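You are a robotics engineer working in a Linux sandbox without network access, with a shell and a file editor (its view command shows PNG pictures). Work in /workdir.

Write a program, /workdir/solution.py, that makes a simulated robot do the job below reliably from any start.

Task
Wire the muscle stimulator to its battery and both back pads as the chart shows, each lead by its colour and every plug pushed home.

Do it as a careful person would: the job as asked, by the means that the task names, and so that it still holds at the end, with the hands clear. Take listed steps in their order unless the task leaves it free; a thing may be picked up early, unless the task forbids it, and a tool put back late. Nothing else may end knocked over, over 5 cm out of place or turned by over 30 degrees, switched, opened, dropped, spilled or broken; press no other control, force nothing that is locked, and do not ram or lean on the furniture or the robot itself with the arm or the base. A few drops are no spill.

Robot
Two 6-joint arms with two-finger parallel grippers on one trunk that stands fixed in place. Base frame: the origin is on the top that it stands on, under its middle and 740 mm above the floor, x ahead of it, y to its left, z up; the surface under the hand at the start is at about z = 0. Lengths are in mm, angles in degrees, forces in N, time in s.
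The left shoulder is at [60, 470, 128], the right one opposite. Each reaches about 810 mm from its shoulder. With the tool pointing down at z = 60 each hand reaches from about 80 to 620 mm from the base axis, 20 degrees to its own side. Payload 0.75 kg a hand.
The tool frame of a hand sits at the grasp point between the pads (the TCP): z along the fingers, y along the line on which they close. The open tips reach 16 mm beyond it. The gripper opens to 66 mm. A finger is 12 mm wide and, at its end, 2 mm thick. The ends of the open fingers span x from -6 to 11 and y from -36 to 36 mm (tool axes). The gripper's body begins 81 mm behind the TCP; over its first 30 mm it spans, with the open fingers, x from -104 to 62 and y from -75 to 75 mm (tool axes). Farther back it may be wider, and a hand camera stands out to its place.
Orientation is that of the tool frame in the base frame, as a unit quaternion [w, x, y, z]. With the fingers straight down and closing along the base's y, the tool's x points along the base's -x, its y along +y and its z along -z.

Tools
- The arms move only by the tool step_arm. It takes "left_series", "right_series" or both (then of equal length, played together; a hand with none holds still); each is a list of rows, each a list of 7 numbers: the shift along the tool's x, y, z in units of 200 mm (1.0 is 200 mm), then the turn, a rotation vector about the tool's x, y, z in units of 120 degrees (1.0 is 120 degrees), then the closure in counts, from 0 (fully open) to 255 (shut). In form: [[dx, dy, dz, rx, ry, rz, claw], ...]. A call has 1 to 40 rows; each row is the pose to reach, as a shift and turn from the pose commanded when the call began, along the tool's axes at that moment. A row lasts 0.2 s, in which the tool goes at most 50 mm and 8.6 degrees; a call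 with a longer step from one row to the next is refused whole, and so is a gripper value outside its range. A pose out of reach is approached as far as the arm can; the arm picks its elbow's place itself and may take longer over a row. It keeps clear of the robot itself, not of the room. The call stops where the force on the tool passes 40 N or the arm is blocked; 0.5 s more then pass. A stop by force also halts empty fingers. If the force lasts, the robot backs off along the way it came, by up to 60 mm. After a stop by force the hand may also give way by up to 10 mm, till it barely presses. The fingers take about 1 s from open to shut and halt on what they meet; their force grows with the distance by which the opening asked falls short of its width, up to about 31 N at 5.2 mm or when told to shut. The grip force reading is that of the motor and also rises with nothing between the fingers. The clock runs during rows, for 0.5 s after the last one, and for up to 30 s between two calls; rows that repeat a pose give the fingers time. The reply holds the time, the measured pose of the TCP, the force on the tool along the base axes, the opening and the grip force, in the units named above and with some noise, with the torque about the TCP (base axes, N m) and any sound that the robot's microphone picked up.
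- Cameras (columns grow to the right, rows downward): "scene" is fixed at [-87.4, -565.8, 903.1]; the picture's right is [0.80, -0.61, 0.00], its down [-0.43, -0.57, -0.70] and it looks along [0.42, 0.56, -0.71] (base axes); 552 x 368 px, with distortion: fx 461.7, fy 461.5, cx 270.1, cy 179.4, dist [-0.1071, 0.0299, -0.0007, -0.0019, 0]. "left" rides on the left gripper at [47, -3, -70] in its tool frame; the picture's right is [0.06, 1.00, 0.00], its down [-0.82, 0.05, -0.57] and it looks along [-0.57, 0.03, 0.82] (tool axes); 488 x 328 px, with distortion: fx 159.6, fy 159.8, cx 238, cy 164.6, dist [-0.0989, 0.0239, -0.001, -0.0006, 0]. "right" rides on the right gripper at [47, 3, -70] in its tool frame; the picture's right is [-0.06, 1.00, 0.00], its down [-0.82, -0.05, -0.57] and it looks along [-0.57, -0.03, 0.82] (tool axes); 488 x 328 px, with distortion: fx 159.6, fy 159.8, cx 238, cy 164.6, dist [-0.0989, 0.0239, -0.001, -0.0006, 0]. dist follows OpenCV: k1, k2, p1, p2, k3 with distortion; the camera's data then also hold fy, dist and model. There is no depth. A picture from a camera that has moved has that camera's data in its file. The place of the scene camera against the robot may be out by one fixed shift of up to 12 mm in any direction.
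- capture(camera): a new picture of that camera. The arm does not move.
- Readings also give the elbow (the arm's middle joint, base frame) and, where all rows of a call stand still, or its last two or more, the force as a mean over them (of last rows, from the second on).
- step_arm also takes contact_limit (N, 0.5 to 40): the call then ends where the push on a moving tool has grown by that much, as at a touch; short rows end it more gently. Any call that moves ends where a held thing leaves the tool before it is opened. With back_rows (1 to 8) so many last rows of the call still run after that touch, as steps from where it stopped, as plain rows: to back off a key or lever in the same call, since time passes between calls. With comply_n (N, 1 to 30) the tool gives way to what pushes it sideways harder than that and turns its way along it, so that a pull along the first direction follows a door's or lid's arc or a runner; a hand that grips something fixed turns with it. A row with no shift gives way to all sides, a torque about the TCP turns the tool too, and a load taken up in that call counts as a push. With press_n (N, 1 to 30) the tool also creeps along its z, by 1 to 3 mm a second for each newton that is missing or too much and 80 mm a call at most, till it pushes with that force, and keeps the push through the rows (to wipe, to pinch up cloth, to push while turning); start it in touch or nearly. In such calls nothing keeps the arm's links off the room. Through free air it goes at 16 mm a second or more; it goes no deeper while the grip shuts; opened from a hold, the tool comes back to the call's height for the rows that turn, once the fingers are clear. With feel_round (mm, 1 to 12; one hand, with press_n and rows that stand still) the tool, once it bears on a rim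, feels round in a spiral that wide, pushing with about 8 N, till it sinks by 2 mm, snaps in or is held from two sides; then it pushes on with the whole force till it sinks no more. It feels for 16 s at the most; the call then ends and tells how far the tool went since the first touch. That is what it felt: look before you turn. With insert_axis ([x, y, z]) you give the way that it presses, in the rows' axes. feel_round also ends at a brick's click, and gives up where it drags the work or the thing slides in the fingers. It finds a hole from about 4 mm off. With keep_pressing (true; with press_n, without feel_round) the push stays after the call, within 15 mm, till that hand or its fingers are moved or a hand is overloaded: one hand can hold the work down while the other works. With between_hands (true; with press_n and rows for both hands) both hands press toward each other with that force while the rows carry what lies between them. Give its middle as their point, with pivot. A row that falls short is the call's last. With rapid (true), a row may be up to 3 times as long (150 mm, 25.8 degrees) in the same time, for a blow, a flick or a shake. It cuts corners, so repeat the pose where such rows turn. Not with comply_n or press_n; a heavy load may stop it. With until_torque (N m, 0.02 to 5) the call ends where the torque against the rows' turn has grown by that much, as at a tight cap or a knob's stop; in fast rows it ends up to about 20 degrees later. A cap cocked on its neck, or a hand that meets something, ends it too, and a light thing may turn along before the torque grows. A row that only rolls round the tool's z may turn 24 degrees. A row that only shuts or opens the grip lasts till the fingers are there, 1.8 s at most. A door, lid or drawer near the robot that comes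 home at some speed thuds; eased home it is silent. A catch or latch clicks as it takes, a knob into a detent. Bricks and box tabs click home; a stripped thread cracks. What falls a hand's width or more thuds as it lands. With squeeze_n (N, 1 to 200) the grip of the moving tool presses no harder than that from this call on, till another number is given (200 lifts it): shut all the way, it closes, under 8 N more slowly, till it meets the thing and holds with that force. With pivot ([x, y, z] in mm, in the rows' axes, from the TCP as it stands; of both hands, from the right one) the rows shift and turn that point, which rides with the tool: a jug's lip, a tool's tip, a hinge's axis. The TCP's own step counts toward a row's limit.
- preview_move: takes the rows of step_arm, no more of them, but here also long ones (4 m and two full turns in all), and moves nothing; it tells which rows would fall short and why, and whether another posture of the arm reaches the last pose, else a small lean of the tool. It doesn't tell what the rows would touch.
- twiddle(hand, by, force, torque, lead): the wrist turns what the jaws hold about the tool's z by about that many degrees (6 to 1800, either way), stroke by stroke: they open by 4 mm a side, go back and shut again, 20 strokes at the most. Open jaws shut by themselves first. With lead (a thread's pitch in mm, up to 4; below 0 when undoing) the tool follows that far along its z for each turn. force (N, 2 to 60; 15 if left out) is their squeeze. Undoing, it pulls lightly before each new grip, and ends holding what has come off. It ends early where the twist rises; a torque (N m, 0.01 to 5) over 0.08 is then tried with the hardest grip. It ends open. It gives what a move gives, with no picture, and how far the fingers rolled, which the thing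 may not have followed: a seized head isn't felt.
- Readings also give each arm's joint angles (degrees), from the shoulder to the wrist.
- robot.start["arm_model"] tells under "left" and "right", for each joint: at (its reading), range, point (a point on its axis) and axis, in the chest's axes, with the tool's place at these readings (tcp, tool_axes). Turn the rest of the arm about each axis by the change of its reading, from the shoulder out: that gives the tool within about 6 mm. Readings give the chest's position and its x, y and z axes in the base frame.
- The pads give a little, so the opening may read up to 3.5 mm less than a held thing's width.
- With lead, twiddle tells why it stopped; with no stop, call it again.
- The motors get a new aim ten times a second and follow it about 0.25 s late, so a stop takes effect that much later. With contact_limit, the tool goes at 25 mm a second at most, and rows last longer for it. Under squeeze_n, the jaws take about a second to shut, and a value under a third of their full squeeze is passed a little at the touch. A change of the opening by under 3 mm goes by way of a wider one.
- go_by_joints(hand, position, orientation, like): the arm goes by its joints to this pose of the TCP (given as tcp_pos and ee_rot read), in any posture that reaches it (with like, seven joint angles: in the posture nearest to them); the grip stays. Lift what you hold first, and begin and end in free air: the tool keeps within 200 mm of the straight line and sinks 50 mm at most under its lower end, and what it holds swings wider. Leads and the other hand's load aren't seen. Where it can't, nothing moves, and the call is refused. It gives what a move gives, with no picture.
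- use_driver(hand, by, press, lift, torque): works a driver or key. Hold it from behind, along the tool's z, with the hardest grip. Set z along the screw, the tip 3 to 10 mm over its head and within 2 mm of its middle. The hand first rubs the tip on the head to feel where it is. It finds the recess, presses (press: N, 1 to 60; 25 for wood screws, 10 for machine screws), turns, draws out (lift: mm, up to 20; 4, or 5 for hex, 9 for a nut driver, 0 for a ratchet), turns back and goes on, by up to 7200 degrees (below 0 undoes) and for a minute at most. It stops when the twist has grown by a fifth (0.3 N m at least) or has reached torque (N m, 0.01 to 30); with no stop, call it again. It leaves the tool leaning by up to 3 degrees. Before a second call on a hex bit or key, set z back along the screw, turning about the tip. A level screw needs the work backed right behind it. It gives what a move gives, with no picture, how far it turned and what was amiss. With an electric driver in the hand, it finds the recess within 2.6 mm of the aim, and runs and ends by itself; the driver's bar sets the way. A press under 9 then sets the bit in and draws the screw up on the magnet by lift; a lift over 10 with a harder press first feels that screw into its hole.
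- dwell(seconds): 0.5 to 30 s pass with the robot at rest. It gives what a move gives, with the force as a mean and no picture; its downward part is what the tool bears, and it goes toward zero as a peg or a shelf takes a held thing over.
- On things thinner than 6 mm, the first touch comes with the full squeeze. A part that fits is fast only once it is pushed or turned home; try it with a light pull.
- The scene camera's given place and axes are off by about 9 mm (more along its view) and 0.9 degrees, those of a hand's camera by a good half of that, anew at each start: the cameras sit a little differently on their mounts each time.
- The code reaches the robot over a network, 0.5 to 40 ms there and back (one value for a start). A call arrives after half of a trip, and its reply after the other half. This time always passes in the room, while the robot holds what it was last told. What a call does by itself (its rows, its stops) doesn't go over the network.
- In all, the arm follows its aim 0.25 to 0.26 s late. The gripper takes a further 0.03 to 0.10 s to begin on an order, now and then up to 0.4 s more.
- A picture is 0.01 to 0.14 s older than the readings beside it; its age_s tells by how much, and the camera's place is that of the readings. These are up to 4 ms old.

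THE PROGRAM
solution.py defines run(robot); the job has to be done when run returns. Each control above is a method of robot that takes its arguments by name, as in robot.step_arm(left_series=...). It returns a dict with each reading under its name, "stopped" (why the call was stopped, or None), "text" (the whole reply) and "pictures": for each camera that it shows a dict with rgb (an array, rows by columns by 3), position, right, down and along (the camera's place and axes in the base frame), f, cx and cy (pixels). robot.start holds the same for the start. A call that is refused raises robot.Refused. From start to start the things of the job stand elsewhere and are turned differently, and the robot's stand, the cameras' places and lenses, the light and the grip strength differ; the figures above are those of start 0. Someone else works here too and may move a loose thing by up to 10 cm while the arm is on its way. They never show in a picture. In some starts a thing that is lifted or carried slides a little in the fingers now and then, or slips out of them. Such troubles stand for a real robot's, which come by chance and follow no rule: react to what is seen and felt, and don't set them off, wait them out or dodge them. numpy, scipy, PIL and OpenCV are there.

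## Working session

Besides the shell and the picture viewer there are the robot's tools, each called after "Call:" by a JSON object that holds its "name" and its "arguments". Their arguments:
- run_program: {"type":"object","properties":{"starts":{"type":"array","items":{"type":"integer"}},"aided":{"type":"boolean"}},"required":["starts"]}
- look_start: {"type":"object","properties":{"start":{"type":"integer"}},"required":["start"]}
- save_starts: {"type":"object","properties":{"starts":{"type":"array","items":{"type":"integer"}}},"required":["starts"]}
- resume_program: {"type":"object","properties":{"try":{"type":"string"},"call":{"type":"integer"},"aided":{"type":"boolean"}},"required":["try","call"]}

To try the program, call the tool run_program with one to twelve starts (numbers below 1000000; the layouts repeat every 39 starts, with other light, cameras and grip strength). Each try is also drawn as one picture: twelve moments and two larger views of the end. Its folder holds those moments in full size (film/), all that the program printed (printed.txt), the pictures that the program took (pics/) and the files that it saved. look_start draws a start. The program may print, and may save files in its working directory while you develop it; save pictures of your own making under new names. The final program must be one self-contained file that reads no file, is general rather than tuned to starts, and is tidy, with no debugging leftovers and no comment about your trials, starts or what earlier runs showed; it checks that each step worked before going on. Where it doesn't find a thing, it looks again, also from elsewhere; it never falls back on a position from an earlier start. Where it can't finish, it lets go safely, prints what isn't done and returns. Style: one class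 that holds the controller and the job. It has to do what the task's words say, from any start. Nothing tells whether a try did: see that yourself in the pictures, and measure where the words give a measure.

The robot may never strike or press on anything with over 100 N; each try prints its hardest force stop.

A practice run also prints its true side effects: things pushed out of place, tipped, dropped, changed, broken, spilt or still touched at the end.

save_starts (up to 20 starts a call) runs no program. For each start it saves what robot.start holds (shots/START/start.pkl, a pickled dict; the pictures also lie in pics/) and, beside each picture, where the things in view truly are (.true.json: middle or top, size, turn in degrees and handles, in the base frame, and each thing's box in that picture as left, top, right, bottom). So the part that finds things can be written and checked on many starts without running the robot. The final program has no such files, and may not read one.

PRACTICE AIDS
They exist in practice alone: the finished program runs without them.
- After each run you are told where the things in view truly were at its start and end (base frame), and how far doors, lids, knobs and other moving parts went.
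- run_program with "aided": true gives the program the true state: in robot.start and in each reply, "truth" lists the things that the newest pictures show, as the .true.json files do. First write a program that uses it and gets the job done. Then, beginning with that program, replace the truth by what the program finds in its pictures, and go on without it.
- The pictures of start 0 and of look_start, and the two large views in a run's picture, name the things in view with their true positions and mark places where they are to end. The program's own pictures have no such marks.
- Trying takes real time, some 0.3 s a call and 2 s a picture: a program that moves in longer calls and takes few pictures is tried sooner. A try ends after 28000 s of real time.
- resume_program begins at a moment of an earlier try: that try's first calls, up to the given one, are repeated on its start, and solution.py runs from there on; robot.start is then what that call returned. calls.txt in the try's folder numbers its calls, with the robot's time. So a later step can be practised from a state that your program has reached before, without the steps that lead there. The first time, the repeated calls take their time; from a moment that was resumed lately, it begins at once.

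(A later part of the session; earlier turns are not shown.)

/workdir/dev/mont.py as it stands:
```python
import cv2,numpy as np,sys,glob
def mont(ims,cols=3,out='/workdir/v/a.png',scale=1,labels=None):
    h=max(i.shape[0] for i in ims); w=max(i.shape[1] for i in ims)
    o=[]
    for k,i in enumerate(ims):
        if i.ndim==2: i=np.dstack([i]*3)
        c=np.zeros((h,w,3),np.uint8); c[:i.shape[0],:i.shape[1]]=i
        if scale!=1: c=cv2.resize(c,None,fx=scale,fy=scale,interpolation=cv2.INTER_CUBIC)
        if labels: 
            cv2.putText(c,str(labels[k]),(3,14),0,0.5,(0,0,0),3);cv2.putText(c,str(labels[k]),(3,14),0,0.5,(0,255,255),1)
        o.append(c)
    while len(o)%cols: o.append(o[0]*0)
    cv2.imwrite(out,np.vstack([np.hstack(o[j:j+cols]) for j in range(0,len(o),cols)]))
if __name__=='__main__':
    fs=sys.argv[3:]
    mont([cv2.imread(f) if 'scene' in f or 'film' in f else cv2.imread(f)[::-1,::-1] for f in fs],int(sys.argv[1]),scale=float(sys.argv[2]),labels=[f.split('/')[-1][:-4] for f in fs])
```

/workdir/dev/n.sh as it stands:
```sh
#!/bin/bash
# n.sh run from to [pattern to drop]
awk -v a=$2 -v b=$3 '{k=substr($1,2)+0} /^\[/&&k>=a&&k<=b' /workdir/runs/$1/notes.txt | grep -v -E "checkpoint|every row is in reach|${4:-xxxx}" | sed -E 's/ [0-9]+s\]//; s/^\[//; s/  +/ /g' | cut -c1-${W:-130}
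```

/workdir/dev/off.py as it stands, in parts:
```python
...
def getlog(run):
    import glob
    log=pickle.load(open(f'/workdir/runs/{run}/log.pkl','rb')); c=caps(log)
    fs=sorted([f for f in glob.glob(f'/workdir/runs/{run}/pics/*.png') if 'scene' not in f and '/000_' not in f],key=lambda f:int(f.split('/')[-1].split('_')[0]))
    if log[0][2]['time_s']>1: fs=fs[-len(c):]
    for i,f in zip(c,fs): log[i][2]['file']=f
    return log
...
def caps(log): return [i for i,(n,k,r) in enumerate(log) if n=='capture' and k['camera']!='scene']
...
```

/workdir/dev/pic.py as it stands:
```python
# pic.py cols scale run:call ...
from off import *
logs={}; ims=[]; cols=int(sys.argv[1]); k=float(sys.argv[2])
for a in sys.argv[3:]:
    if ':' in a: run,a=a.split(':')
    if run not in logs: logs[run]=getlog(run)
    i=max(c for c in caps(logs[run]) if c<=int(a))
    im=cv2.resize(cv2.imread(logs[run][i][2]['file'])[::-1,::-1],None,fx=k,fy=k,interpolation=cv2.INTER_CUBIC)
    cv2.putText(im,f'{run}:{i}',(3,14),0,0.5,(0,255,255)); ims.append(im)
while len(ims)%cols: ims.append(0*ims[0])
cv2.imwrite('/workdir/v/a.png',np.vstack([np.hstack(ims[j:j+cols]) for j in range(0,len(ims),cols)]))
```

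Call:
{"name": "run_program", "arguments": {"starts": [0,2,4,21,5,6], "aided": true}}

```text
start 0: the program ran to its end; ended at 734 s after 704 calls; force stops 1, the hardest at 40 N; side effects: none; picture: runs/014_start0/film.png
truly, at the start (base frame, mm): green lead middle [205.0, 277.0, 3.0]; green plug middle [221.0, 541.0, 8.0], turned -3.0 degrees; green plug middle [187.0, 14.0, 8.0], turned 175.0 degrees; red lead middle [274.0, 25.0, 4.0]; red plug middle [281.0, 274.0, 11.0], turned 162.0 degrees; red plug middle [326.0, -229.0, 8.0], turned 11.0 degrees; black lead middle [241.0, 213.0, 3.0]; black plug middle [257.0, 474.0, 8.0], turned 0.0 degrees; black plug middle [242.0, -47.0, 8.0], turned -169.0 degrees; blue lead middle [283.0, 97.0, 3.0]; blue plug middle [262.0, 358.0, 8.0], turned -166.0 degrees; blue plug middle [266.0, -163.0, 8.0], turned 6.0 degrees; yellow lead middle [324.0, 192.0, 3.0]; yellow plug middle [325.0, 456.0, 8.0], turned 179.0 degrees; yellow plug middle [326.0, -72.0, 8.0], turned 1.0 degrees; left back pad middle [430.0, 412.0, 48.0], turned -94.0 degrees
truly, at the end (base frame, mm): green lead middle [289.0, -2.0, 22.0]; green plug middle [374.0, 46.0, 40.0], turned -89.0 degrees; green plug middle [374.0, -179.0, 40.0], turned 91.0 degrees; red lead middle [297.0, 197.0, 21.0]; red plug middle [373.0, 381.0, 40.0], turned 91.0 degrees; red plug middle [374.0, 142.0, 40.0], turned 90.0 degrees; black lead middle [284.0, 155.0, 27.0]; black plug middle [371.0, 190.0, 39.0], turned -68.0 degrees; black plug middle [368.0, 277.0, 39.0], turned 71.0 degrees; blue lead middle [302.0, 27.0, 22.0]; blue plug middle [374.0, -2.0, 40.0], turned -90.0 degrees; blue plug middle [374.0, -119.0, 40.0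], turned 90.0 degrees; yellow lead middle [270.0, 263.0, 11.0]; yellow plug middle [374.0, 441.0, 40.0], turned -89.0 degrees; yellow plug middle [373.0, 94.0, 40.0], turned -97.0 degrees; ball roller middle [245.0, -437.0, 24.0], turned -90.0 degrees
Setback: the black plug is not where it was seen.
Setback: another lead was caught in the fingers.
Setback: the plug in socket D is not home.
Not done: green in D

start 2: the program ran to its end; ended at 618 s after 558 calls; force stops 0; side effects: none; picture: runs/014_start2/film.png
truly, at the start (base frame, mm): green lead middle [218.0, 43.0, 3.0]; green plug middle [211.0, 307.0, 8.0], turned 2.0 degrees; green plug middle [225.0, -221.0, 8.0], turned -179.0 degrees; red lead middle [239.0, -106.0, 3.0]; red plug middle [243.0, 158.0, 8.0], turned 0.0 degrees; red plug middle [232.0, -370.0, 8.0], turned 178.0 degrees; black lead middle [283.0, 17.0, 3.0]; black plug middle [275.0, 279.0, 8.0], turned 2.0 degrees; black plug middle [289.0, -245.0, 8.0], turned -179.0 degrees; blue lead middle [332.0, -54.0, 3.0]; blue plug middle [333.0, 210.0, 8.0], turned 179.0 degrees; blue plug middle [333.0, -318.0, 8.0], turned 1.0 degrees; yellow lead middle [378.0, -53.0, 3.0]; yellow plug middle [371.0, 211.0, 8.0], turned -179.0 degrees; yellow plug middle [388.0, -316.0, 8.0], turned 3.0 degrees; battery box middle [485.0, 128.0, 40.0], turned -90.0 degrees
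truly, at the end (base frame, mm): green lead middle [294.0, -181.0, 31.0]; green plug middle [424.0, -104.0, 40.0], turned 90.0 degrees; green plug middle [409.0, -321.0, 40.0], turned -90.0 degrees; red lead middle [298.0, 90.0, 17.0]; red plug middle [420.0, 231.0, 40.0], turned 93.0 degrees; red plug middle [423.0, -8.0, 40.0], turned -110.0 degrees; black lead middle [297.0, 73.0, 16.0]; black plug middle [421.0, 127.0, 39.0], turned -89.0 degrees; black plug middle [421.0, 40.0, 39.0], turned -94.0 degrees; blue lead middle [292.0, -171.0, 17.0]; blue plug middle [424.0, -152.0, 40.0], turned -90.0 degrees; blue plug middle [409.0, -262.0, 40.0], turned -89.0 degrees; yellow lead middle [356.0, 85.0, 18.0]; yellow plug middle [416.0, 290.0, 40.0], turned 95.0 degrees; yellow plug middle [424.0, -56.0, 40.0], turned 90.0 degrees; ridged roller middle [295.0, -474.0, 24.0], turned -90.0 degrees
Setback: the blue plug sits askew in the fingers.
Setback: the black plug is not where it was seen.
All ten plugs are home.

start 4: the program ran to its end; ended at 602 s after 591 calls; force stops 1, the hardest at 40 N; side effects: none; picture: runs/014_start4/film.png
truly, at the start (base frame, mm): green lead middle [150.0, 96.0, 3.0]; green plug middle [154.0, 360.0, 8.0], turned 0.0 degrees; green plug middle [143.0, -167.0, 8.0], turned 178.0 degrees; red lead middle [202.0, -5.0, 3.0]; red plug middle [182.0, 258.0, 8.0], turned 134.0 degrees; red plug middle [221.0, -268.0, 8.0], turned 168.0 degrees; black lead middle [252.0, 108.0, 3.0]; black plug middle [242.0, 369.0, 8.0], turned 3.0 degrees; black plug middle [260.0, -154.0, 8.0], turned -179.0 degrees; blue lead middle [323.0, -32.0, 3.0]; blue plug middle [350.0, 230.0, 8.0], turned 173.0 degrees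; blue plug middle [292.0, -294.0, 8.0], turned -5.0 degrees; yellow lead middle [304.0, 60.0, 3.0]; yellow plug middle [296.0, 324.0, 8.0], turned -178.0 degrees; yellow plug middle [318.0, -204.0, 8.0], turned 6.0 degrees; cork pad middle [405.0, -450.0, 14.0], turned -90.0 degrees
truly, at the end (base frame, mm): green lead middle [239.0, -149.0, 15.0]; green plug middle [364.0, -60.0, 40.0], turned 94.0 degrees; green plug middle [373.0, -266.0, 40.0], turned -131.0 degrees; red lead middle [257.0, 130.0, 15.0]; red plug middle [373.0, 277.0, 40.0], turned 91.0 degrees; red plug middle [355.0, 35.0, 40.0], turned -82.0 degrees; black lead middle [294.0, 148.0, 22.0]; black plug middle [370.0, 178.0, 39.0], turned -96.0 degrees; black plug middle [348.0, 83.0, 40.0], turned -85.0 degrees; blue lead middle [295.0, -89.0, 15.0]; blue plug middle [367.0, -108.0, 40.0], turned -84.0 degrees; blue plug middle [373.0, -206.0, 40.0], turned 91.0 degrees; yellow lead middle [297.0, 136.0, 16.0]; yellow plug middle [374.0, 337.0, 40.0], turned -91.0 degrees; yellow plug middle [359.0, -12.0, 40.0], turned 84.0 degrees; ridged roller middle [245.0, -424.0, 24.0], turned -90.0 degrees
Setback: another lead was caught in the fingers.
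All ten plugs are home.

start 21: the program ran to its end; ended at 781 s after 774 calls; force stops 0; side effects: none; picture: runs/014_start21/film.png
truly, at the start (base frame, mm): green lead middle [185.0, -39.0, 3.0]; green plug middle [202.0, 225.0, 8.0], turned -3.0 degrees; green plug middle [166.0, -302.0, 8.0], turned 175.0 degrees; red lead middle [273.0, -36.0, 3.0]; red plug middle [253.0, 227.0, 8.0], turned 4.0 degrees; red plug middle [292.0, -297.0, 8.0], turned -177.0 degrees; black lead middle [269.0, 96.0, 3.0]; black plug middle [264.0, 357.0, 8.0], turned 2.0 degrees; black plug middle [262.0, -165.0, 8.0], turned 179.0 degrees; blue lead middle [325.0, -2.0, 3.0]; blue plug middle [310.0, 262.0, 8.0], turned -177.0 degrees; blue plug middle [343.0, -265.0, 8.0], turned 4.0 degrees; yellow lead middle [348.0, 96.0, 3.0]; yellow plug middle [337.0, 360.0, 8.0], turned -178.0 degrees; yellow plug middle [361.0, -168.0, 8.0], turned 4.0 degrees; muscle stimulator middle [485.0, -6.0, 43.0], turned -90.0 degrees
truly, at the end (base frame, mm): green lead middle [292.0, -144.0, 16.0]; green plug middle [423.0, -54.0, 40.0], turned -89.0 degrees; green plug middle [423.0, -260.0, 40.0], turned -93.0 degrees; red lead middle [305.0, 153.0, 16.0]; red plug middle [422.0, 303.0, 40.0], turned 91.0 degrees; red plug middle [424.0, 42.0, 40.0], turned -90.0 degrees; black lead middle [288.0, 128.0, 16.0]; black plug middle [419.0, 180.0, 40.0], turned -94.0 degrees; black plug middle [421.0, 90.0, 39.0], turned -90.0 degrees; blue lead middle [345.0, -89.0, 15.0]; blue plug middle [423.0, -102.0, 40.0], turned 90.0 degrees; blue plug middle [424.0, -200.0, 40.0], turned 90.0 degrees; yellow lead middle [326.0, 170.0, 14.0]; yellow plug middle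 [421.0, 363.0, 40.0], turned -87.0 degrees; yellow plug middle [424.0, -6.0, 40.0], turned 93.0 degrees; ridged roller middle [295.0, -424.0, 24.0], turned -90.0 degrees
Setback: socket POWER is out of reach.
Setback: another lead was caught in the fingers.
All ten plugs are home.

start 5: the program ran to its end; ended at 569 s after 560 calls; force stops 0; side effects: none; picture: runs/014_start5/film.png
truly, at the start (base frame, mm): green lead middle [163.0, -9.0, 3.0]; green plug middle [142.0, 254.0, 8.0], turned 5.0 degrees; red lead middle [234.0, 84.0, 3.0]; red plug middle [226.0, 348.0, 8.0], turned 131.0 degrees; red plug middle [242.0, -179.0, 8.0], turned 165.0 degrees; black lead middle [308.0, 152.0, 3.0]; black plug middle [329.0, 413.0, 8.0], turned -2.0 degrees; black plug middle [291.0, -110.0, 8.0], turned -180.0 degrees; blue lead middle [333.0, -13.0, 3.0]; blue plug middle [339.0, 250.0, 8.0], turned 177.0 degrees; blue plug middle [323.0, -276.0, 8.0], turned -1.0 degrees; yellow lead middle [323.0, -45.0, 3.0]; yellow plug middle [381.0, 213.0, 8.0], turned 170.0 degrees; yellow plug middle [261.0, -302.0, 8.0], turned -13.0 degrees; muscle stimulator middle [481.0, -13.0, 43.0], turned -89.0 degrees; battery box middle [483.0, 173.0, 40.0], turned -92.0 degrees
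truly, at the end (base frame, mm): green lead middle [289.0, -155.0, 17.0]; green plug middle [420.0, -65.0, 40.0], turned -87.0 degrees; red lead middle [291.0, 160.0, 18.0]; red plug middle [423.0, 280.0, 40.0], turned -94.0 degrees; red plug middle [414.0, 31.0, 40.0], turned -89.0 degrees; black lead middle [291.0, 159.0, 18.0]; black plug middle [417.0, 175.0, 41.0], turned -94.0 degrees; black plug middle [410.0, 79.0, 40.0], turned -89.0 degrees; blue lead middle [314.0, -111.0, 17.0]; blue plug middle [423.0, -113.0, 40.0], turned -87.0 degrees; blue plug middle [421.0, -215.0, 40.0], turned -92.0 degrees; yellow lead middle [327.0, 146.0, 15.0]; yellow plug middle [423.0, 340.0, 40.0], turned 91.0 degrees; yellow plug middle [417.0, -17.0, 40.0], turned 95.0 degrees; ridged roller middle [295.0, -424.0, 24.0], turned -90.0 degrees; smooth roller middle [295.0, -480.0, 24.0], turned -90.0 degrees
All ten plugs are home.

start 6: the program ran to its end; ended at 621 s after 517 calls; force stops 0; side effects: none; picture: runs/014_start6/film.png
truly, at the start (base frame, mm): green lead middle [229.0, 164.0, 3.0]; green plug middle [240.0, 428.0, 8.0], turned -2.0 degrees; green plug middle [215.0, -100.0, 8.0], turned 176.0 degrees; red lead middle [257.0, -68.0, 3.0]; red plug middle [386.0, 125.0, 8.0], turned -70.0 degrees; red plug middle [221.0, -323.0, 8.0], turned 175.0 degrees; black lead middle [286.0, 95.0, 3.0]; black plug middle [257.0, 352.0, 8.0], turned 7.0 degrees; black plug middle [352.0, -156.0, 8.0], turned -163.0 degrees; blue lead middle [311.0, -25.0, 3.0]; blue plug middle [322.0, 237.0, 8.0], turned -174.0 degrees; blue plug middle [292.0, -288.0, 8.0], turned -3.0 degrees; yellow lead middle [364.0, 30.0, 3.0]; yellow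 plug middle [363.0, 294.0, 8.0], turned 179.0 degrees; yellow plug middle [366.0, -234.0, 8.0], turned 1.0 degrees; battery box middle [485.0, 178.0, 40.0], turned -90.0 degrees
truly, at the end (base frame, mm): green lead middle [274.0, 40.0, 13.0]; green plug middle [413.0, -46.0, 40.0], turned -89.0 degrees; green plug middle [210.0, -101.0, 8.0], turned -180.0 degrees; red lead middle [292.0, 38.0, 11.0]; red plug middle [412.0, 134.0, 8.0], turned 117.0 degrees; red plug middle [419.0, 50.0, 40.0], turned -95.0 degrees; black lead middle [286.0, 95.0, 3.0]; black plug middle [258.0, 352.0, 8.0], turned 24.0 degrees; black plug middle [353.0, -156.0, 8.0], turned -166.0 degrees; blue lead middle [277.0, 93.0, 8.0]; blue plug middle [390.0, 90.0, 8.0], turned 76.0 degrees; blue plug middle [417.0, 98.0, 32.0], turned 90.0 degrees; yellow lead middle [346.0, 141.0, 17.0]; yellow plug middle [401.0, 343.0, 40.0], turned 92.0 degrees; yellow plug middle [417.0, 2.0, 40.0], turned 87.0 degrees; left back pad middle [464.0, 316.0, 48.0], turned -88.0 degrees
Setback: no blue plug is seen in socket POWER.
Setback: no blue plug is seen in socket POWER.
Setback: the blue plug is not where it was seen.
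Setback: the blue plug is not where it was seen.
Setback: the blue plug is not where it was seen.
Setback: the blue plug is not where it was seen.
Setback: the blue plug is not where it was seen.
Setback: the blue plug is not where it was seen.
Setback: the blue plug is not where it was seen.
Setback: the blue plug is not where it was seen.
Setback: the blue plug is not where it was seen.
Setback: the black plug is not where it was seen.
Setback: the black plug is not where it was seen.
Setback: the black plug is not where it was seen.
Setback: the black plug is not where it was seen.
in attempt
    step(*arguments)
    ~~~~^^^^^^^^^^^^
  File "solution.py", line 1632, in wrapped
    if s.count > LIMIT or os.path.exists('/workdir/STOP'): raise RuntimeError('too many')
                                                           ^^^^^^^^^^^^^^^^^^^^^^^^^^^^^^
RuntimeError: too many
```

```bash
cd /workdir/dev; for s in 0 2 4 21 5 6; do echo "== $s $(tail -1 ../runs/014_start$s/notes.txt | cut -c1-14)"; grep -E "PUSHED|back out|SETBACK|stopped|pop|thud|\] lay|behind -?[1-9]" ../runs/014_start$s/notes.txt | sed -E 's/ [0-9]+s\]//; s/^\[//; s/PUSHED //; s/True True top/ok/; s/ \[.*//' | cut -c1-70 | head -32 | tr '\n' ';'; echo; done; ./n.sh 014_start6 0 30 | cut -c1-200 | head -8
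```

```text
== 0 [703 1585s] SE
93 2 ok 6.62;108 lay right;148 1 ok 3.95;154 SETBACK the black plug is not where it was seen;189 POWER ok 2.54;230 4 ok 3.25;261 SETBACK another lead was caught in the fingers;266 take green(224,504 h85) behind 31 crowd 0.0 left False 0 0 0;276 lay left;319 3 ok 3.23;379 B True False top 12.27;393 B ok 4.8;441 A True False top 12.94;454 A ok 4.42;497 OUT ok 3.88;556 C ok 9.66;595 D ok 3.1;653 D True False top 11.82;675 step_arm SAYS;676 D True False top 11.92;701 D True False top 12.99;703 SETBACK the plug in socket D is not home;
== 2 [557 1262s] GA
61 2 ok 3.46;83 lay left;104 SETBACK the blue plug sits askew in the fingers;106 lay right;147 4 ok 3.66;155 SETBACK the black plug is not where it was seen;197 POWER ok 3.51;238 1 ok 2.78;258 lay left;304 3 ok 7.01;365 A ok 4.14;405 OUT ok 2.98;443 B ok 2.82;482 C ok 3.44;521 D ok 4.97;
== 4 [590 1255s] GA
74 4 ok 4.27;115 2 ok 3.0;153 POWER ok 3.33;198 1 ok 3.44;234 SETBACK another lead was caught in the fingers;238 take green(154,326 h90) behind 31 crowd 0.0 left False 0 0 0;247 lay left;293 3 ok 3.68;359 step_arm SAYS;360 A True False top 12.36;381 A ok 11.58;423 B ok 6.95;460 OUT ok 2.73;508 C ok 4.97;556 D ok 7.24;
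== 21 [773 1669s] GA
68 2 ok 6.52;85 lay left;126 4 ok 2.9;171 1 ok 5.78;209 POWER False False top 3.38;211 back out True;231 POWER False False top 5.19;233 back out True;253 POWER False False top 4.74;255 back out True;275 POWER False False top 5.04;277 back out True;300 POWER False False top 4.97;302 back out True;329 POWER False False top 4.77;331 back out True;357 POWER False False top 4.96;359 back out True;359 SETBACK socket POWER is out of reach;362 lay right;391 SETBACK another lead was caught in the fingers;432 POWER ok 2.61;476 3 ok 3.77;527 C ok 5.43;569 A ok 4.35;604 B False False top 2.91;606 back out True;635 B True False top 11.21;647 B ok 2.09;692 OUT ok 3.98;735 D ok 4.7;
== 5 [559 1125s] GA
52 lay left;94 4 ok 3.77;137 2 ok 3.55;183 POWER False False top 3.69;185 back out False;194 POWER ok 2.78;235 1 ok 2.82;286 3 ok 6.31;350 C ok 5.46;386 A ok 3.72;422 OUT ok 2.72;464 B ok 3.24;503 D False False top 2.74;505 back out True;519 D ok 2.94;
== 6 
63 2 ok 3.03;71 take blue(324,200 h97) behind 31 crowd 0.0 left False 0 0 0;85 lay left;146 step_arm SAYS;147 POWER True False top 11.65;152 SETBACK no blue plug is seen in socket POWER;197 step_arm SAYS;198 POWER True False top 7.99;210 POWER False False top 0;219 POWER False False top 0;227 SETBACK no blue plug is seen in socket POWER;249 SETBACK the blue plug is not where it was seen;252 SETBACK the blue plug is not where it was seen;256 SETBACK the blue plug is not where it was seen;270 SETBACK the blue plug is not where it was seen;293 SETBACK the blue plug is not where it was seen;316 SETBACK the blue plug is not where it was seen;320 SETBACK the blue plug is not where it was seen;343 SETBACK the blue plug is not where it was seen;366 SETBACK the blue plug is not where it was seen;410 1 ok 4.96;454 3 ok 3.7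;493 A ok 3.85;500 SETBACK the black plug is not where it was seen;503 SETBACK the black plug is not where it was seen;507 SETBACK the black plug is not where it was seen;512 SETBACK the black plug is not where it was seen;517 SETBACK the black plug is not where it was seen;
20 calibrate True {'stimu': [410.1, -7.4, 1.9], 'left ': [412.2, 310.9, 1.9], 'right': [402.5, -239.6, -2.6], 'batte': [431.9, 175
20 chart Ayel Bred OUTbla POWERblu 1red 2yel 3gre 4blu Cbla Dgre
20 saw yellow(360,290 h89 s0.92 c0.0) blue(319,232 h96 s0.93 c0.0)
20 saw black(345,-155 h-73 s0.68 c0.3)
20 saw yellow(360,290 h89 s0.92 c0.9) black(255,350 h95 s0.86 c0.0) green(239,421 h88 s0.95 c0.0)
20 saw green(210,-98 h-94 s0.89 c0.0)
20 saw yellow(360,290 h89 s0.96 c0.8) blue(319,233 h96 s0.89 c0.0) red(381,122 h20 s0.94 c0.0)
20 saw yellow(359,-232 h-89 s0.85 c0.0) blue(285,-282 h-95 s0.89 c0.0) red(214,-318 h-96 s0.96 c0.0)
```

```bash
cd /workdir/dev; python3 - <<'E'
from off import *
log=getlog('014_start6'); print(caps(log)[:14], caps(log)[-12:])
E
python3 pic.py 3 1 014_start6:4 5 10 13 14 516
```

```text
[4, 5, 7, 8, 10, 11, 13, 14, 16, 17, 19, 20, 25, 26] [466, 471, 473, 476, 478, 480, 497, 500, 503, 507, 512, 517]
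```

View /workdir/v/a.png

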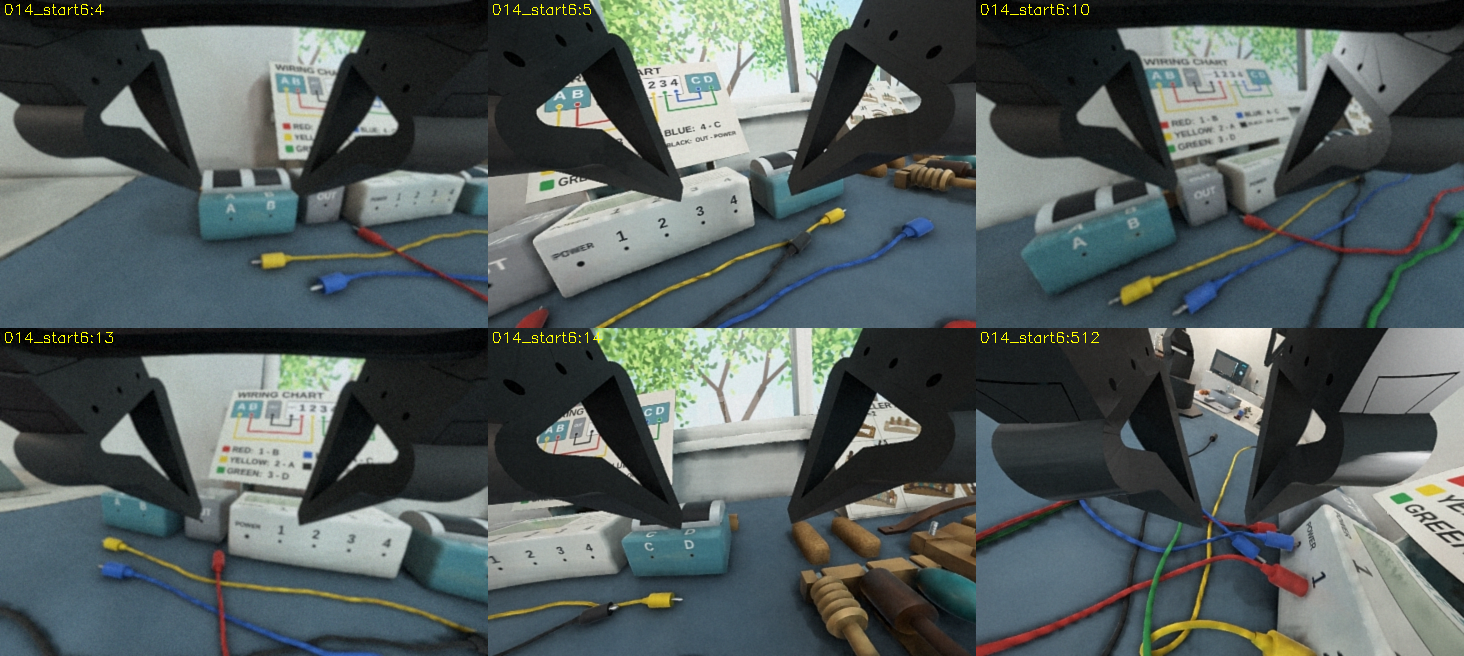

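```bash
cd /workdir; wc -l src/*.py; cat src/a_head.py src/b_geom.py src/c_arm.py
```

```text
  110 src/a_head.py
  108 src/b_geom.py
  175 src/c_arm.py
  319 src/d_see.py
  216 src/e_plugs.py
  439 src/f_hand.py
  218 src/g_job.py
 1585 total
"""Wires the muscle stimulator to its battery and both back pads as the chart shows.

Lengths are in mm and angles in radians unless a name or a docstring says degrees.
A pose is a 4 x 4 matrix in the base frame.
"""
import itertools
from types import SimpleNamespace as Record

import cv2
import numpy as np
from scipy.ndimage import gaussian_filter1d, map_coordinates
from scipy.optimize import linear_sum_assignment

DEG = np.pi / 180
JOINTS = [0, 1, 3, 4, 5, 6]
UP = np.array([0.0, 0.0, 1.0])
TABLE = 3.5

# The soft joints: stiffness (N m / rad), the band in which friction holds them, and the
# sag of shoulder and elbow for each mm that the wrist stands out from them.
STIFFNESS = np.array([43.0, 265.0, 227.0, 10.4, 37.0, 10.4])
FRICTION = np.array([0.3, 0.5, 0.45, 0.2, 0.18, 0.22]) * DEG
SAG = np.array([0.0, 0.0017, 0.0020, 0.0, 0.0, 0.0]) * DEG

ARM_REACH, HAND_LENGTH, TRUNK_RADIUS = 582.0, 200.0, 45.0

# Stations of the left hand as (x, y, z, heading, pitch, roll), the angles in degrees.
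REST = (290, 420, 210, 0, 0)
SURVEY_STATIONS = np.array([(300, 330, 150, -10, 42, 0), (265, 290, 85, 0, 8, 0), (290, 200, 140, -30, 40, 8),
                            (290, 60, 135, 10, 45, -5), (270, 40, 85, 0, 12, -22), (260, 150, 100, 25, 20, 10)])
SCAN_STATIONS = np.array([(350, 380, 190, 0, 18), (270, 380, 190, 0, 8), (240, 380, 190, 0, -12),
                          (240, 130, 190, 0, -12), (270, 130, 190, 0, 8), (350, 130, 190, 0, 18)])
TRAVEL_HEIGHT, HOVER, TIP_GAP, CLOSE_RANGE = 112.0, 70.0, 1.5, 230.0
GRIP_PITCH, GRIP_OPENING = 15, 26.0
# How far the closing fingers squeeze a plug forward and down.
GRIP_CREEP = np.array([2.0, 0.0, -1.7])
PUSH_FORCE = 13.0
# Where the pin is aimed, to the left of and above a hole, in one try after the other.
AIMS = [(0, 0), (0, 0), (0, -2), (0, 2), (2, 0), (-2, 0), (0, -4), (0, 4)]

# The devices: half width, height of the front, and of a hump behind it.
DEVICES = {"left pad": (75, 70, 26), "battery": (35, 80, 0), "stimulator": (125, 85, 0), "right pad": (75, 70, 26)}
SOCKET_HEIGHT = 40.0
LABEL_RISE = 17.7
# Each socket: its device, its place along the front, and its place across the chart.
SOCKETS = {
    "A": ("left pad", -30, -172.0), "B": ("left pad", 30, -137.6),
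    "OUT": ("battery", 0, -80.0), "POWER": ("stimulator", -96, -29.7),
    "1": ("stimulator", -48, -2.6), "2": ("stimulator", 0, 24.7),
    "3": ("stimulator", 48, 52.0), "4": ("stimulator", 96, 78.8),
    "C": ("right pad", -30, 134.7), "D": ("right pad", 30, 169.0),
}
CHART_FOOT, CHART_LEAN, CHART_SETBACK = 102.5, 29.3 * DEG, 118.0
CHART_LABEL_ROW, CHART_WIRE_ROWS = 228.8, (177, 181, 199)
CHART_SQUARES = [(-184.2, 83.0), (-184.2, 53.0), (-184.2, 23.0), (17.3, 83.0), (17.3, 53.0)]

# The printed characters as strokes (x, y, x, y, ...), 14 units high.
GLYPHS = {
    "1": [(-3.5, 3.5, .5, 5.9, .5, -6), (-3.4, -6, 4.1, -6)],
    "2": [(-3.6, 3.5, -2.7, 5.5, 0, 6.2, 2.6, 5.4, 3.2, 3.2, 2.1, .9, -2.4, -3, -3.7, -5.9, 3.7, -5.9)],
    "3": [(-3.5, 3.9, -2.4, 5.7, 0, 6.2, 2.3, 5.5, 2.9, 3.4, 1.7, 1, -.7, .3),
          (-.7, .3, 2.1, -.4, 3.5, -3, 2.6, -5.4, 0, -6.1, -2.7, -5.5, -3.8, -3.7)],
    "4": [(2.1, -6, 2.1, 5.9, 1.4, 5.9, -4.5, -3, 4.3, -3)],
    "A": [(-5.5, -6, -.6, 5.8, .4, 5.8, 5.3, -6), (-3.5, -2.4, 3.3, -2.4)],
    "B": [(.4, .2, 3.7, -.8, 4.8, -3, 3.8, -5.3, .9, -6, -4.7, -6, -4.7, 5.9),
          (-4.7, 5.9, .4, 5.9, 3, 5.3, 3.7, 3.4, 2.7, 1.2, .4, .2, -4.7, .2)],
    "C": [(4.6, 3.9, 2.7, 5.5, .3, 6.1, -2.5, 5.3, -4.5, 3, -5.3, 0),
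          (4.6, -3.9, 2.7, -5.5, .3, -6.1, -2.5, -5.3, -4.5, -3, -5.3, 0)],
    "D": [(-4.6, -5.9, -4.6, 5.9, -.5, 5.9, 3, 4.7, 4.9, .2, 3.1, -4.5, -.3, -5.9, -4.6, -5.9)],
    "O": [(0, 6.1, 2.8, 5.3, 4.8, 3, 5.6, 0, 4.8, -3, 2.8, -5.3, 0, -6.1),
          (0, 6.1, -2.8, 5.3, -4.8, 3, -5.6, 0, -4.8, -3, -2.8, -5.3, 0, -6.1)],
    "U": [(-4.7, 6, -4.7, -2, -3.6, -5, 0, -6.1, 3.6, -5, 4.7, -2, 4.7, 6)],
    "T": [(-5, 5.9, 5, 5.9), (0, 5.9, 0, -5.9)],
}
OUT_LETTERS = {"O": -11.8, "U": 1.4, "T": 13.1}
STAMP_SCALE = 4

# Edges of a finger's outline as (x, out from the opening, z) in the tool frame.
FINGER_EDGES = np.array([
    [(14.7, 15.1, -15.1), (8.6, 2.3, 14.6)], [(7.4, 0.1, 15.8), (-0.8, -0.1, 15.3)],
    [(-2.0, 0.1, 13.5), (-23.2, 6.1, -45.2)], [(-18.4, 7.8, -60.7), (-18.5, 7.8, -62.9)],
    [(8.3, 5.2, -32.8), (10.4, 5.9, -42.6)], [(11.6, 6.3, -44.9), (17.6, 6.8, -51.2)],
    [(16.0, 7.8, -56.0), (7.5, 7.8, -56.0)]])
FINGER_CORNERS = np.array([
    (-2, 0, 16), (8.6, 0, 16), (8.6, 2.3, 15), (-25, 6.2, -50), (-19, 7.8, -81), (19, 6, -38),
    (27, 7, -50), (19, 25, -38), (22, 31, -50), (-25, 31, -52), (20, 36, -70), (-19, 36, -81)])
BODY = np.array([(x, y, -81) for x in (-35, 0, 35) for y in (-75, -50, 50, 75)]
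                + [(x, y, z) for x, z in ((-104, -81), (-70, -81), (45, -62), (65, -70)) for y in (-25, 25)])
FULL_OPENING = 66.0

# The leads' colours as log(red / green) and log(blue / green), taken against the table's.
TINTS = {"yellow": (0.35, -1.21), "blue": (-0.25, 0.43), "black": (0.18, -0.11),
         "red": (1.14, -0.17), "green": (-0.57, -0.66)}
CABLE_LENGTH = 480.0
# A plug's frame sits in the middle of its barrel, with x along the pin.
PLUG_RADIUS, HALF_BARREL, CABLE_RADIUS = 8.0, 14.0, 2.1
PIN_LENGTH = {**dict.fromkeys(TINTS, 14.0), "black": 10.0}
# Barrel, sleeve and the start of the cable, each as rings of points.
PLUG_PARTS = [
    np.array([(along, radius * np.cos(angle), radius * np.sin(angle))
              for along, radius in rings for angle in np.arange(0, 360, 15) * DEG])
    for rings in ([(13.7, 8), (-12.7, 8), (-14, 6.7)], [(-10, 5.5), (-24, 3.1)], [(-20, 2.1), (-33, 2.1)])]
# Edges of a held plug's barrel, each from one (along, radius, degrees from the top) to another.
PLUG_EDGES = np.array([
    [(along, radius * np.sin(angle * DEG), radius * np.cos(angle * DEG))
     for along, radius, angle in np.linspace(start, end, 13)]
    for start, end in [((13.7, 7.9, -70), (13.7, 7.9, 0)), ((13.7, 7.9, 0), (13.7, 7.9, 70)),
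                       ((-13.1, 7.6, 95), (-13.1, 7.6, 140)), ((-13.1, 7.6, -95), (-13.1, 7.6, -140)),
                       ((-12, 7.85, 86), (13, 7.85, 86)), ((-12, 7.85, -86), (13, 7.85, -86)),
                       ((-13.2, 7.4, -60), (-13.2, 7.4, 60))]])


class Wiring:
    """The controller and the job."""

    class Setback(Exception):
        """A step did not work out."""

    def __init__(self, robot):
        self.robot = robot
        self.reading = robot.start
        self.left, self.right = self.arms = [self.make_arm("left", 1), self.make_arm("right", -1)]
        self.marks = self.make_marks()
        self.places = {}
        self.wiring, self.lanes = {}, {}
        self.plugs = []
        self.filled, self.home = set(), set()
        self.tried = {socket: [] for socket in SOCKETS}
        self.snapped = self.popped = False
        self.scans = 0

    # ------------------------------------------------------------------ geometry

    @staticmethod
    def turn(vector):
        return cv2.Rodrigues(np.array(vector, float))[0]

    @staticmethod
    def turn_vector(rotation):
        skew = np.array([rotation[2, 1] - rotation[1, 2], rotation[0, 2] - rotation[2, 0],
                         rotation[1, 0] - rotation[0, 1]]) / 2
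        if np.linalg.norm(skew) < 1e-3 and np.trace(rotation) > 0:
            return skew
        return cv2.Rodrigues(np.array(rotation))[0].ravel()

    @staticmethod
    def pose(position, rotation):
        matrix = np.eye(4)
        matrix[:3, :3], matrix[:3, 3] = rotation, position
        return matrix

    @staticmethod
    def frame(*axes):
        """The rotation that is nearest to these three axes."""
        u, _, v = np.linalg.svd(np.column_stack(axes))
        return u @ v

    @staticmethod
    def apply(pose, points):
        return np.asarray(points, float) @ pose[:3, :3].T + pose[:3, 3]

    @staticmethod
    def within(pose, points):
        return (np.asarray(points, float) - pose[:3, 3]) @ pose[:3, :3]

    @staticmethod
    def shifted(pose, shift):
        result = pose.copy()
        result[:3, 3] += shift
        return result

    @staticmethod
    def ahead(heading):
        return np.array([np.cos(heading), np.sin(heading), 0.0])

    def attitude(self, heading=0.0, pitch=0.0, roll=0.0):
        """Fingers down, pitched forward, rolled to the left and headed that way (degrees)."""
        return (self.turn([0, 0, heading * DEG]) @ self.turn([roll * DEG, 0, 0])
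                @ self.turn([0, -pitch * DEG, 0]) @ np.diag([-1.0, 1.0, -1.0]))

    def difference(self, start, end):
        return np.r_[end[:3, 3] - start[:3, 3], self.turn_vector(end[:3, :3] @ start[:3, :3].T)]

    def between(self, start, end, step, step_degrees):
        """Evenly spaced poses from after start up to end."""
        change = self.difference(start, end)
        count = int(max(np.linalg.norm(change[:3]) / step,
                        np.linalg.norm(change[3:]) / DEG / step_degrees)) + 1
        return [self.pose(start[:3, 3] + part * change[:3], self.turn(part * change[3:]) @ start[:3, :3])
                for part in np.arange(1, count + 1) / count]

    @staticmethod
    def fit(unknowns, terms, rounds=6, nudge=1e-5):
        """Robust least squares, in place.

        unknowns: (array, its expected value, its spread). terms: (function that gives errors
        in units of their spread, the arrays on which it depends).
        """
        ends = np.cumsum([len(array) for array, _, _ in unknowns])
        slots = {id(array): range(end - len(array), end) for (array, _, _), end in zip(unknowns, ends)}
        prior = np.concatenate([np.ones(len(array)) / np.square(spread) for array, _, spread in unknowns])
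        for _ in range(rounds):
            normal = np.diag(prior)
            slope = prior * np.concatenate([array - mean for array, mean, _ in unknowns])
            for function, arrays in terms:
                error, columns, index = function(), [], []
                for array in arrays:
                    for k, slot in enumerate(slots.get(id(array), ())):
                        array[k] += nudge
                        columns.append((function() - error) / nudge)
                        array[k] -= nudge
                        index.append(slot)
                weighted = np.array(columns) / (1 + (error / 2.5) ** 2)
                normal[np.ix_(index, index)] += weighted @ np.array(columns).T
                slope[index] += weighted @ error
            step = np.linalg.solve(normal, slope)
            for array, _, _ in unknowns:
                array -= step[slots[id(array)]]

    # ------------------------------------------------------------------ the arms

    def make_arm(self, side, sign):
        """An arm's model. Its true joint angles are the readings plus offset plus drift."""
        start = self.robot.start
        model, picture = start["arm_model"][side], start["pictures"][side]
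        chest = np.round(start["chest position"])
        axes = np.array(model["axis"], float)[JOINTS]
        home = self.pose(model["tcp"] + chest, self.frame(*model["tool_axes"]))
        mount = np.linalg.inv(home) @ self.told_camera(picture)
        return Record(
            side=side, sign=sign, home=home, home_angles=np.array(model["at"])[JOINTS] * DEG,
            axes=axes / np.linalg.norm(axes, axis=1, keepdims=True),
            points=np.array(model["point"])[JOINTS] + chest, limits=np.array(model["range"])[JOINTS] * DEG,
            offset=np.zeros(6), drift=np.zeros(6), told_mount=mount, mount_error=np.zeros(6),
            command=home, command_known=False, opening=FULL_OPENING, bias=np.zeros(6), friction=FRICTION.copy(),
            sense=np.zeros(6), wanted=None, lens=self.make_lens(picture), held=None)

    def chain(self, arm, angles):
        """The tool's pose, and each joint's axis and a point on it."""
        rotation, shift = np.eye(3), np.zeros(3)
        axes, points = np.empty((6, 3)), np.empty((6, 3))
        for k, change in enumerate(angles - arm.home_angles):
            axes[k], points[k] = rotation @ arm.axes[k], rotation @ arm.points[k] + shift
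            rotation = rotation @ self.turn(arm.axes[k] * change)
            shift = points[k] - rotation @ arm.points[k]
        return self.pose(shift, rotation) @ arm.home, axes, points

    def forward(self, arm, angles):
        return self.chain(arm, angles)[0]

    def inverse(self, arm, pose, seed=None):
        """The joint angles for a pose, or None if it is out of reach."""
        if seed is None:
            out = pose[:2, 3] - arm.points[0, :2]
            bearing = np.arctan2(out[1], out[0])
            twist = (np.arctan2(-pose[0, 1], pose[1, 1]) - bearing + np.pi) % (2 * np.pi) - np.pi
            seed = np.array([-arm.sign * bearing, 0.2, 1.6, 0.0, 1.3, arm.sign * twist])
        angles = np.array(seed, float)
        for _ in range(30):
            reached, axes, points = self.chain(arm, angles)
            jacobian = np.vstack([np.cross(axes, reached[:3, 3] - points).T, axes.T])
            step = np.linalg.lstsq(jacobian, self.difference(reached, pose), rcond=None)[0]
            size = np.abs(step).max()
            angles += step * 0.4 / max(size, 0.4)
            if size < 1e-4:
                inside = (angles > arm.limits[:, 0] + 3 * DEG) & (angles < arm.limits[:, 1] - 3 * DEG)
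                return angles if inside.all() else None
        return None

    def read_angles(self, arm):
        """The joint readings, refined by the finer reading of the tool's place."""
        angles = np.array(self.reading[arm.side + "_joint angles"])[JOINTS] * DEG
        pose, axes, points = self.chain(arm, angles)
        jacobian = np.cross(axes, pose[:3, 3] - points).T
        error = self.reading[arm.side + "_tcp_pos"] - pose[:3, 3]
        return angles + jacobian.T @ np.linalg.solve(jacobian @ jacobian.T + 200.0 ** 2 * np.eye(3), error)

    def angles(self, arm):
        return self.read_angles(arm) + arm.offset + arm.drift

    def tool(self, arm):
        return self.forward(arm, self.angles(arm))

    def mount(self, arm):
        """The camera's pose in the tool frame."""
        return self.pose(arm.told_mount[:3, 3] + arm.mount_error[:3],
                         self.turn(arm.mount_error[3:]) @ arm.told_mount[:3, :3])

    def sag(self, arm, angles):
        _, axes, points = self.chain(arm, angles)
        return -SAG * np.cross(axes, points[4] - points)[:, 2]

    def width(self, arm):
        return self.reading[arm.side + "_gripper_width"]

    def rows(self, arm, poses):
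        claw = float(np.clip(255 * (1 - arm.opening / FULL_OPENING), 0, 255))
        steps = [np.linalg.inv(arm.command) @ pose for pose in poses]
        return [np.r_[step[:3, 3] / 200, self.turn_vector(step[:3, :3]) / (120 * DEG), claw].tolist() for step in steps]

    def send(self, commands, hold=0):
        """Plays (arm, commanded poses) pairs together. False if the robot stopped on the way."""
        tracks = []
        for arm, poses in commands:
            track = [arm.command]
            for pose in poses:
                track += self.between(track[-1], pose, 48, 8.2)
            tracks.append((arm, track[1:]))
        count = max(len(track) for _, track in tracks) + hold
        for first in range(0, count, 20):
            series = {}
            for arm, track in tracks:
                part = [track[min(k, len(track) - 1)] for k in range(first, min(first + 20, count))]
                series[arm.side + "_series"] = self.rows(arm, part)
                arm.command = part[-1]
            self.reading = self.robot.step_arm(**series)
            sounds = self.reading.get("heard") or ""
            self.snapped |= "snap" in sounds
            self.popped |= "pop" in sounds
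            if self.reading["stopped"]:
                for arm, _ in tracks:
                    arm.command, arm.command_known = self.forward(arm, self.read_angles(arm)), False
                return False
        return True

    def command_for(self, arm, angles, torques=0.0):
        """The pose to command so that the joints stand at these angles and exert these torques."""
        lead = arm.bias + arm.friction * arm.sense - self.sag(arm, angles) + torques / STIFFNESS
        return self.forward(arm, angles - arm.offset - arm.drift + lead)

    def plan(self, arm, goals, step=35.0, step_degrees=7.0):
        """Commands that lead the true tool straight through the goals, turning it as its joints allow."""
        angles, commands = self.angles(arm), []
        for goal in goals:
            first, last = angles, self.inverse(arm, goal)
            if last is None:
                continue
            start = self.forward(arm, first)[:3, 3]
            count = int(max(np.linalg.norm(goal[:3, 3] - start) / step,
                            abs(last - first).max() / DEG / step_degrees)) + 1
            for part in np.arange(1, count + 1) / count:
                seed = first + part * (last - first)
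                pose = self.pose(start + part * (goal[:3, 3] - start), self.forward(arm, seed)[:3, :3])
                wanted = self.inverse(arm, pose, seed)
                wanted = seed if wanted is None else wanted
                arm.sense = np.clip(arm.sense + (wanted - angles) / (0.05 * DEG), -1, 1)
                angles = wanted
                commands.append(self.command_for(arm, angles))
        arm.wanted = angles
        return arm, commands or [arm.command]

    def travel(self, plans, free=True):
        """Plays the plans. In free air, what each joint falls short teaches its sag and friction."""
        arrived = self.send(plans, 1)
        for arm, _ in plans if arrived and free else []:
            short = np.clip(arm.wanted - self.angles(arm), -0.4 * DEG, 0.4 * DEG)
            arm.bias += 0.35 * short
            arm.friction = np.clip(arm.friction + 0.15 * short * arm.sense, 0.3 * FRICTION, 2 * FRICTION)
        return arrived

    def move(self, arm, *goals, step=35.0, free=True):
        return self.travel([self.plan(arm, goals, step)], free)

    def levers(self, arm, point):
        """How far, in m, a point that rides with the tool goes for a radian of each joint."""
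        _, axes, points = self.chain(arm, self.angles(arm))
        return np.cross(axes, point - points) / 1000

    def exert(self, arm, goal, point, force):
        """Leads the tool to a near goal while it pushes at the point with that force."""
        angles = self.angles(arm)
        wanted = self.inverse(arm, goal, angles)
        wanted = angles if wanted is None else wanted
        arm.sense = np.clip((wanted - angles) / (0.1 * DEG), -1, 1)
        command = self.command_for(arm, wanted, self.levers(arm, point) @ force)
        return self.send([(arm, self.between(arm.command, command, 15, 3))])

    def set_opening(self, arm, opening):
        arm.opening = opening
        return self.send([(arm, [arm.command])], 1)

    def anchor(self, arm):
        """Makes the commanded pose known by naming it outright. The hand must be in free air."""
        rotation = self.turn_vector(arm.command[:3, :3])
        angle = np.linalg.norm(rotation)
        try:
            self.reading = self.robot.go_by_joints(
                hand=arm.side, position=arm.command[:3, 3].tolist(),
                orientation=np.r_[np.cos(angle / 2), np.sin(angle / 2) * rotation / angle].tolist(),
                like=self.reading[arm.side + "_joint angles"])
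            arm.command_known = not self.reading["stopped"]
        except self.robot.Refused:
            arm.command_known = False
```

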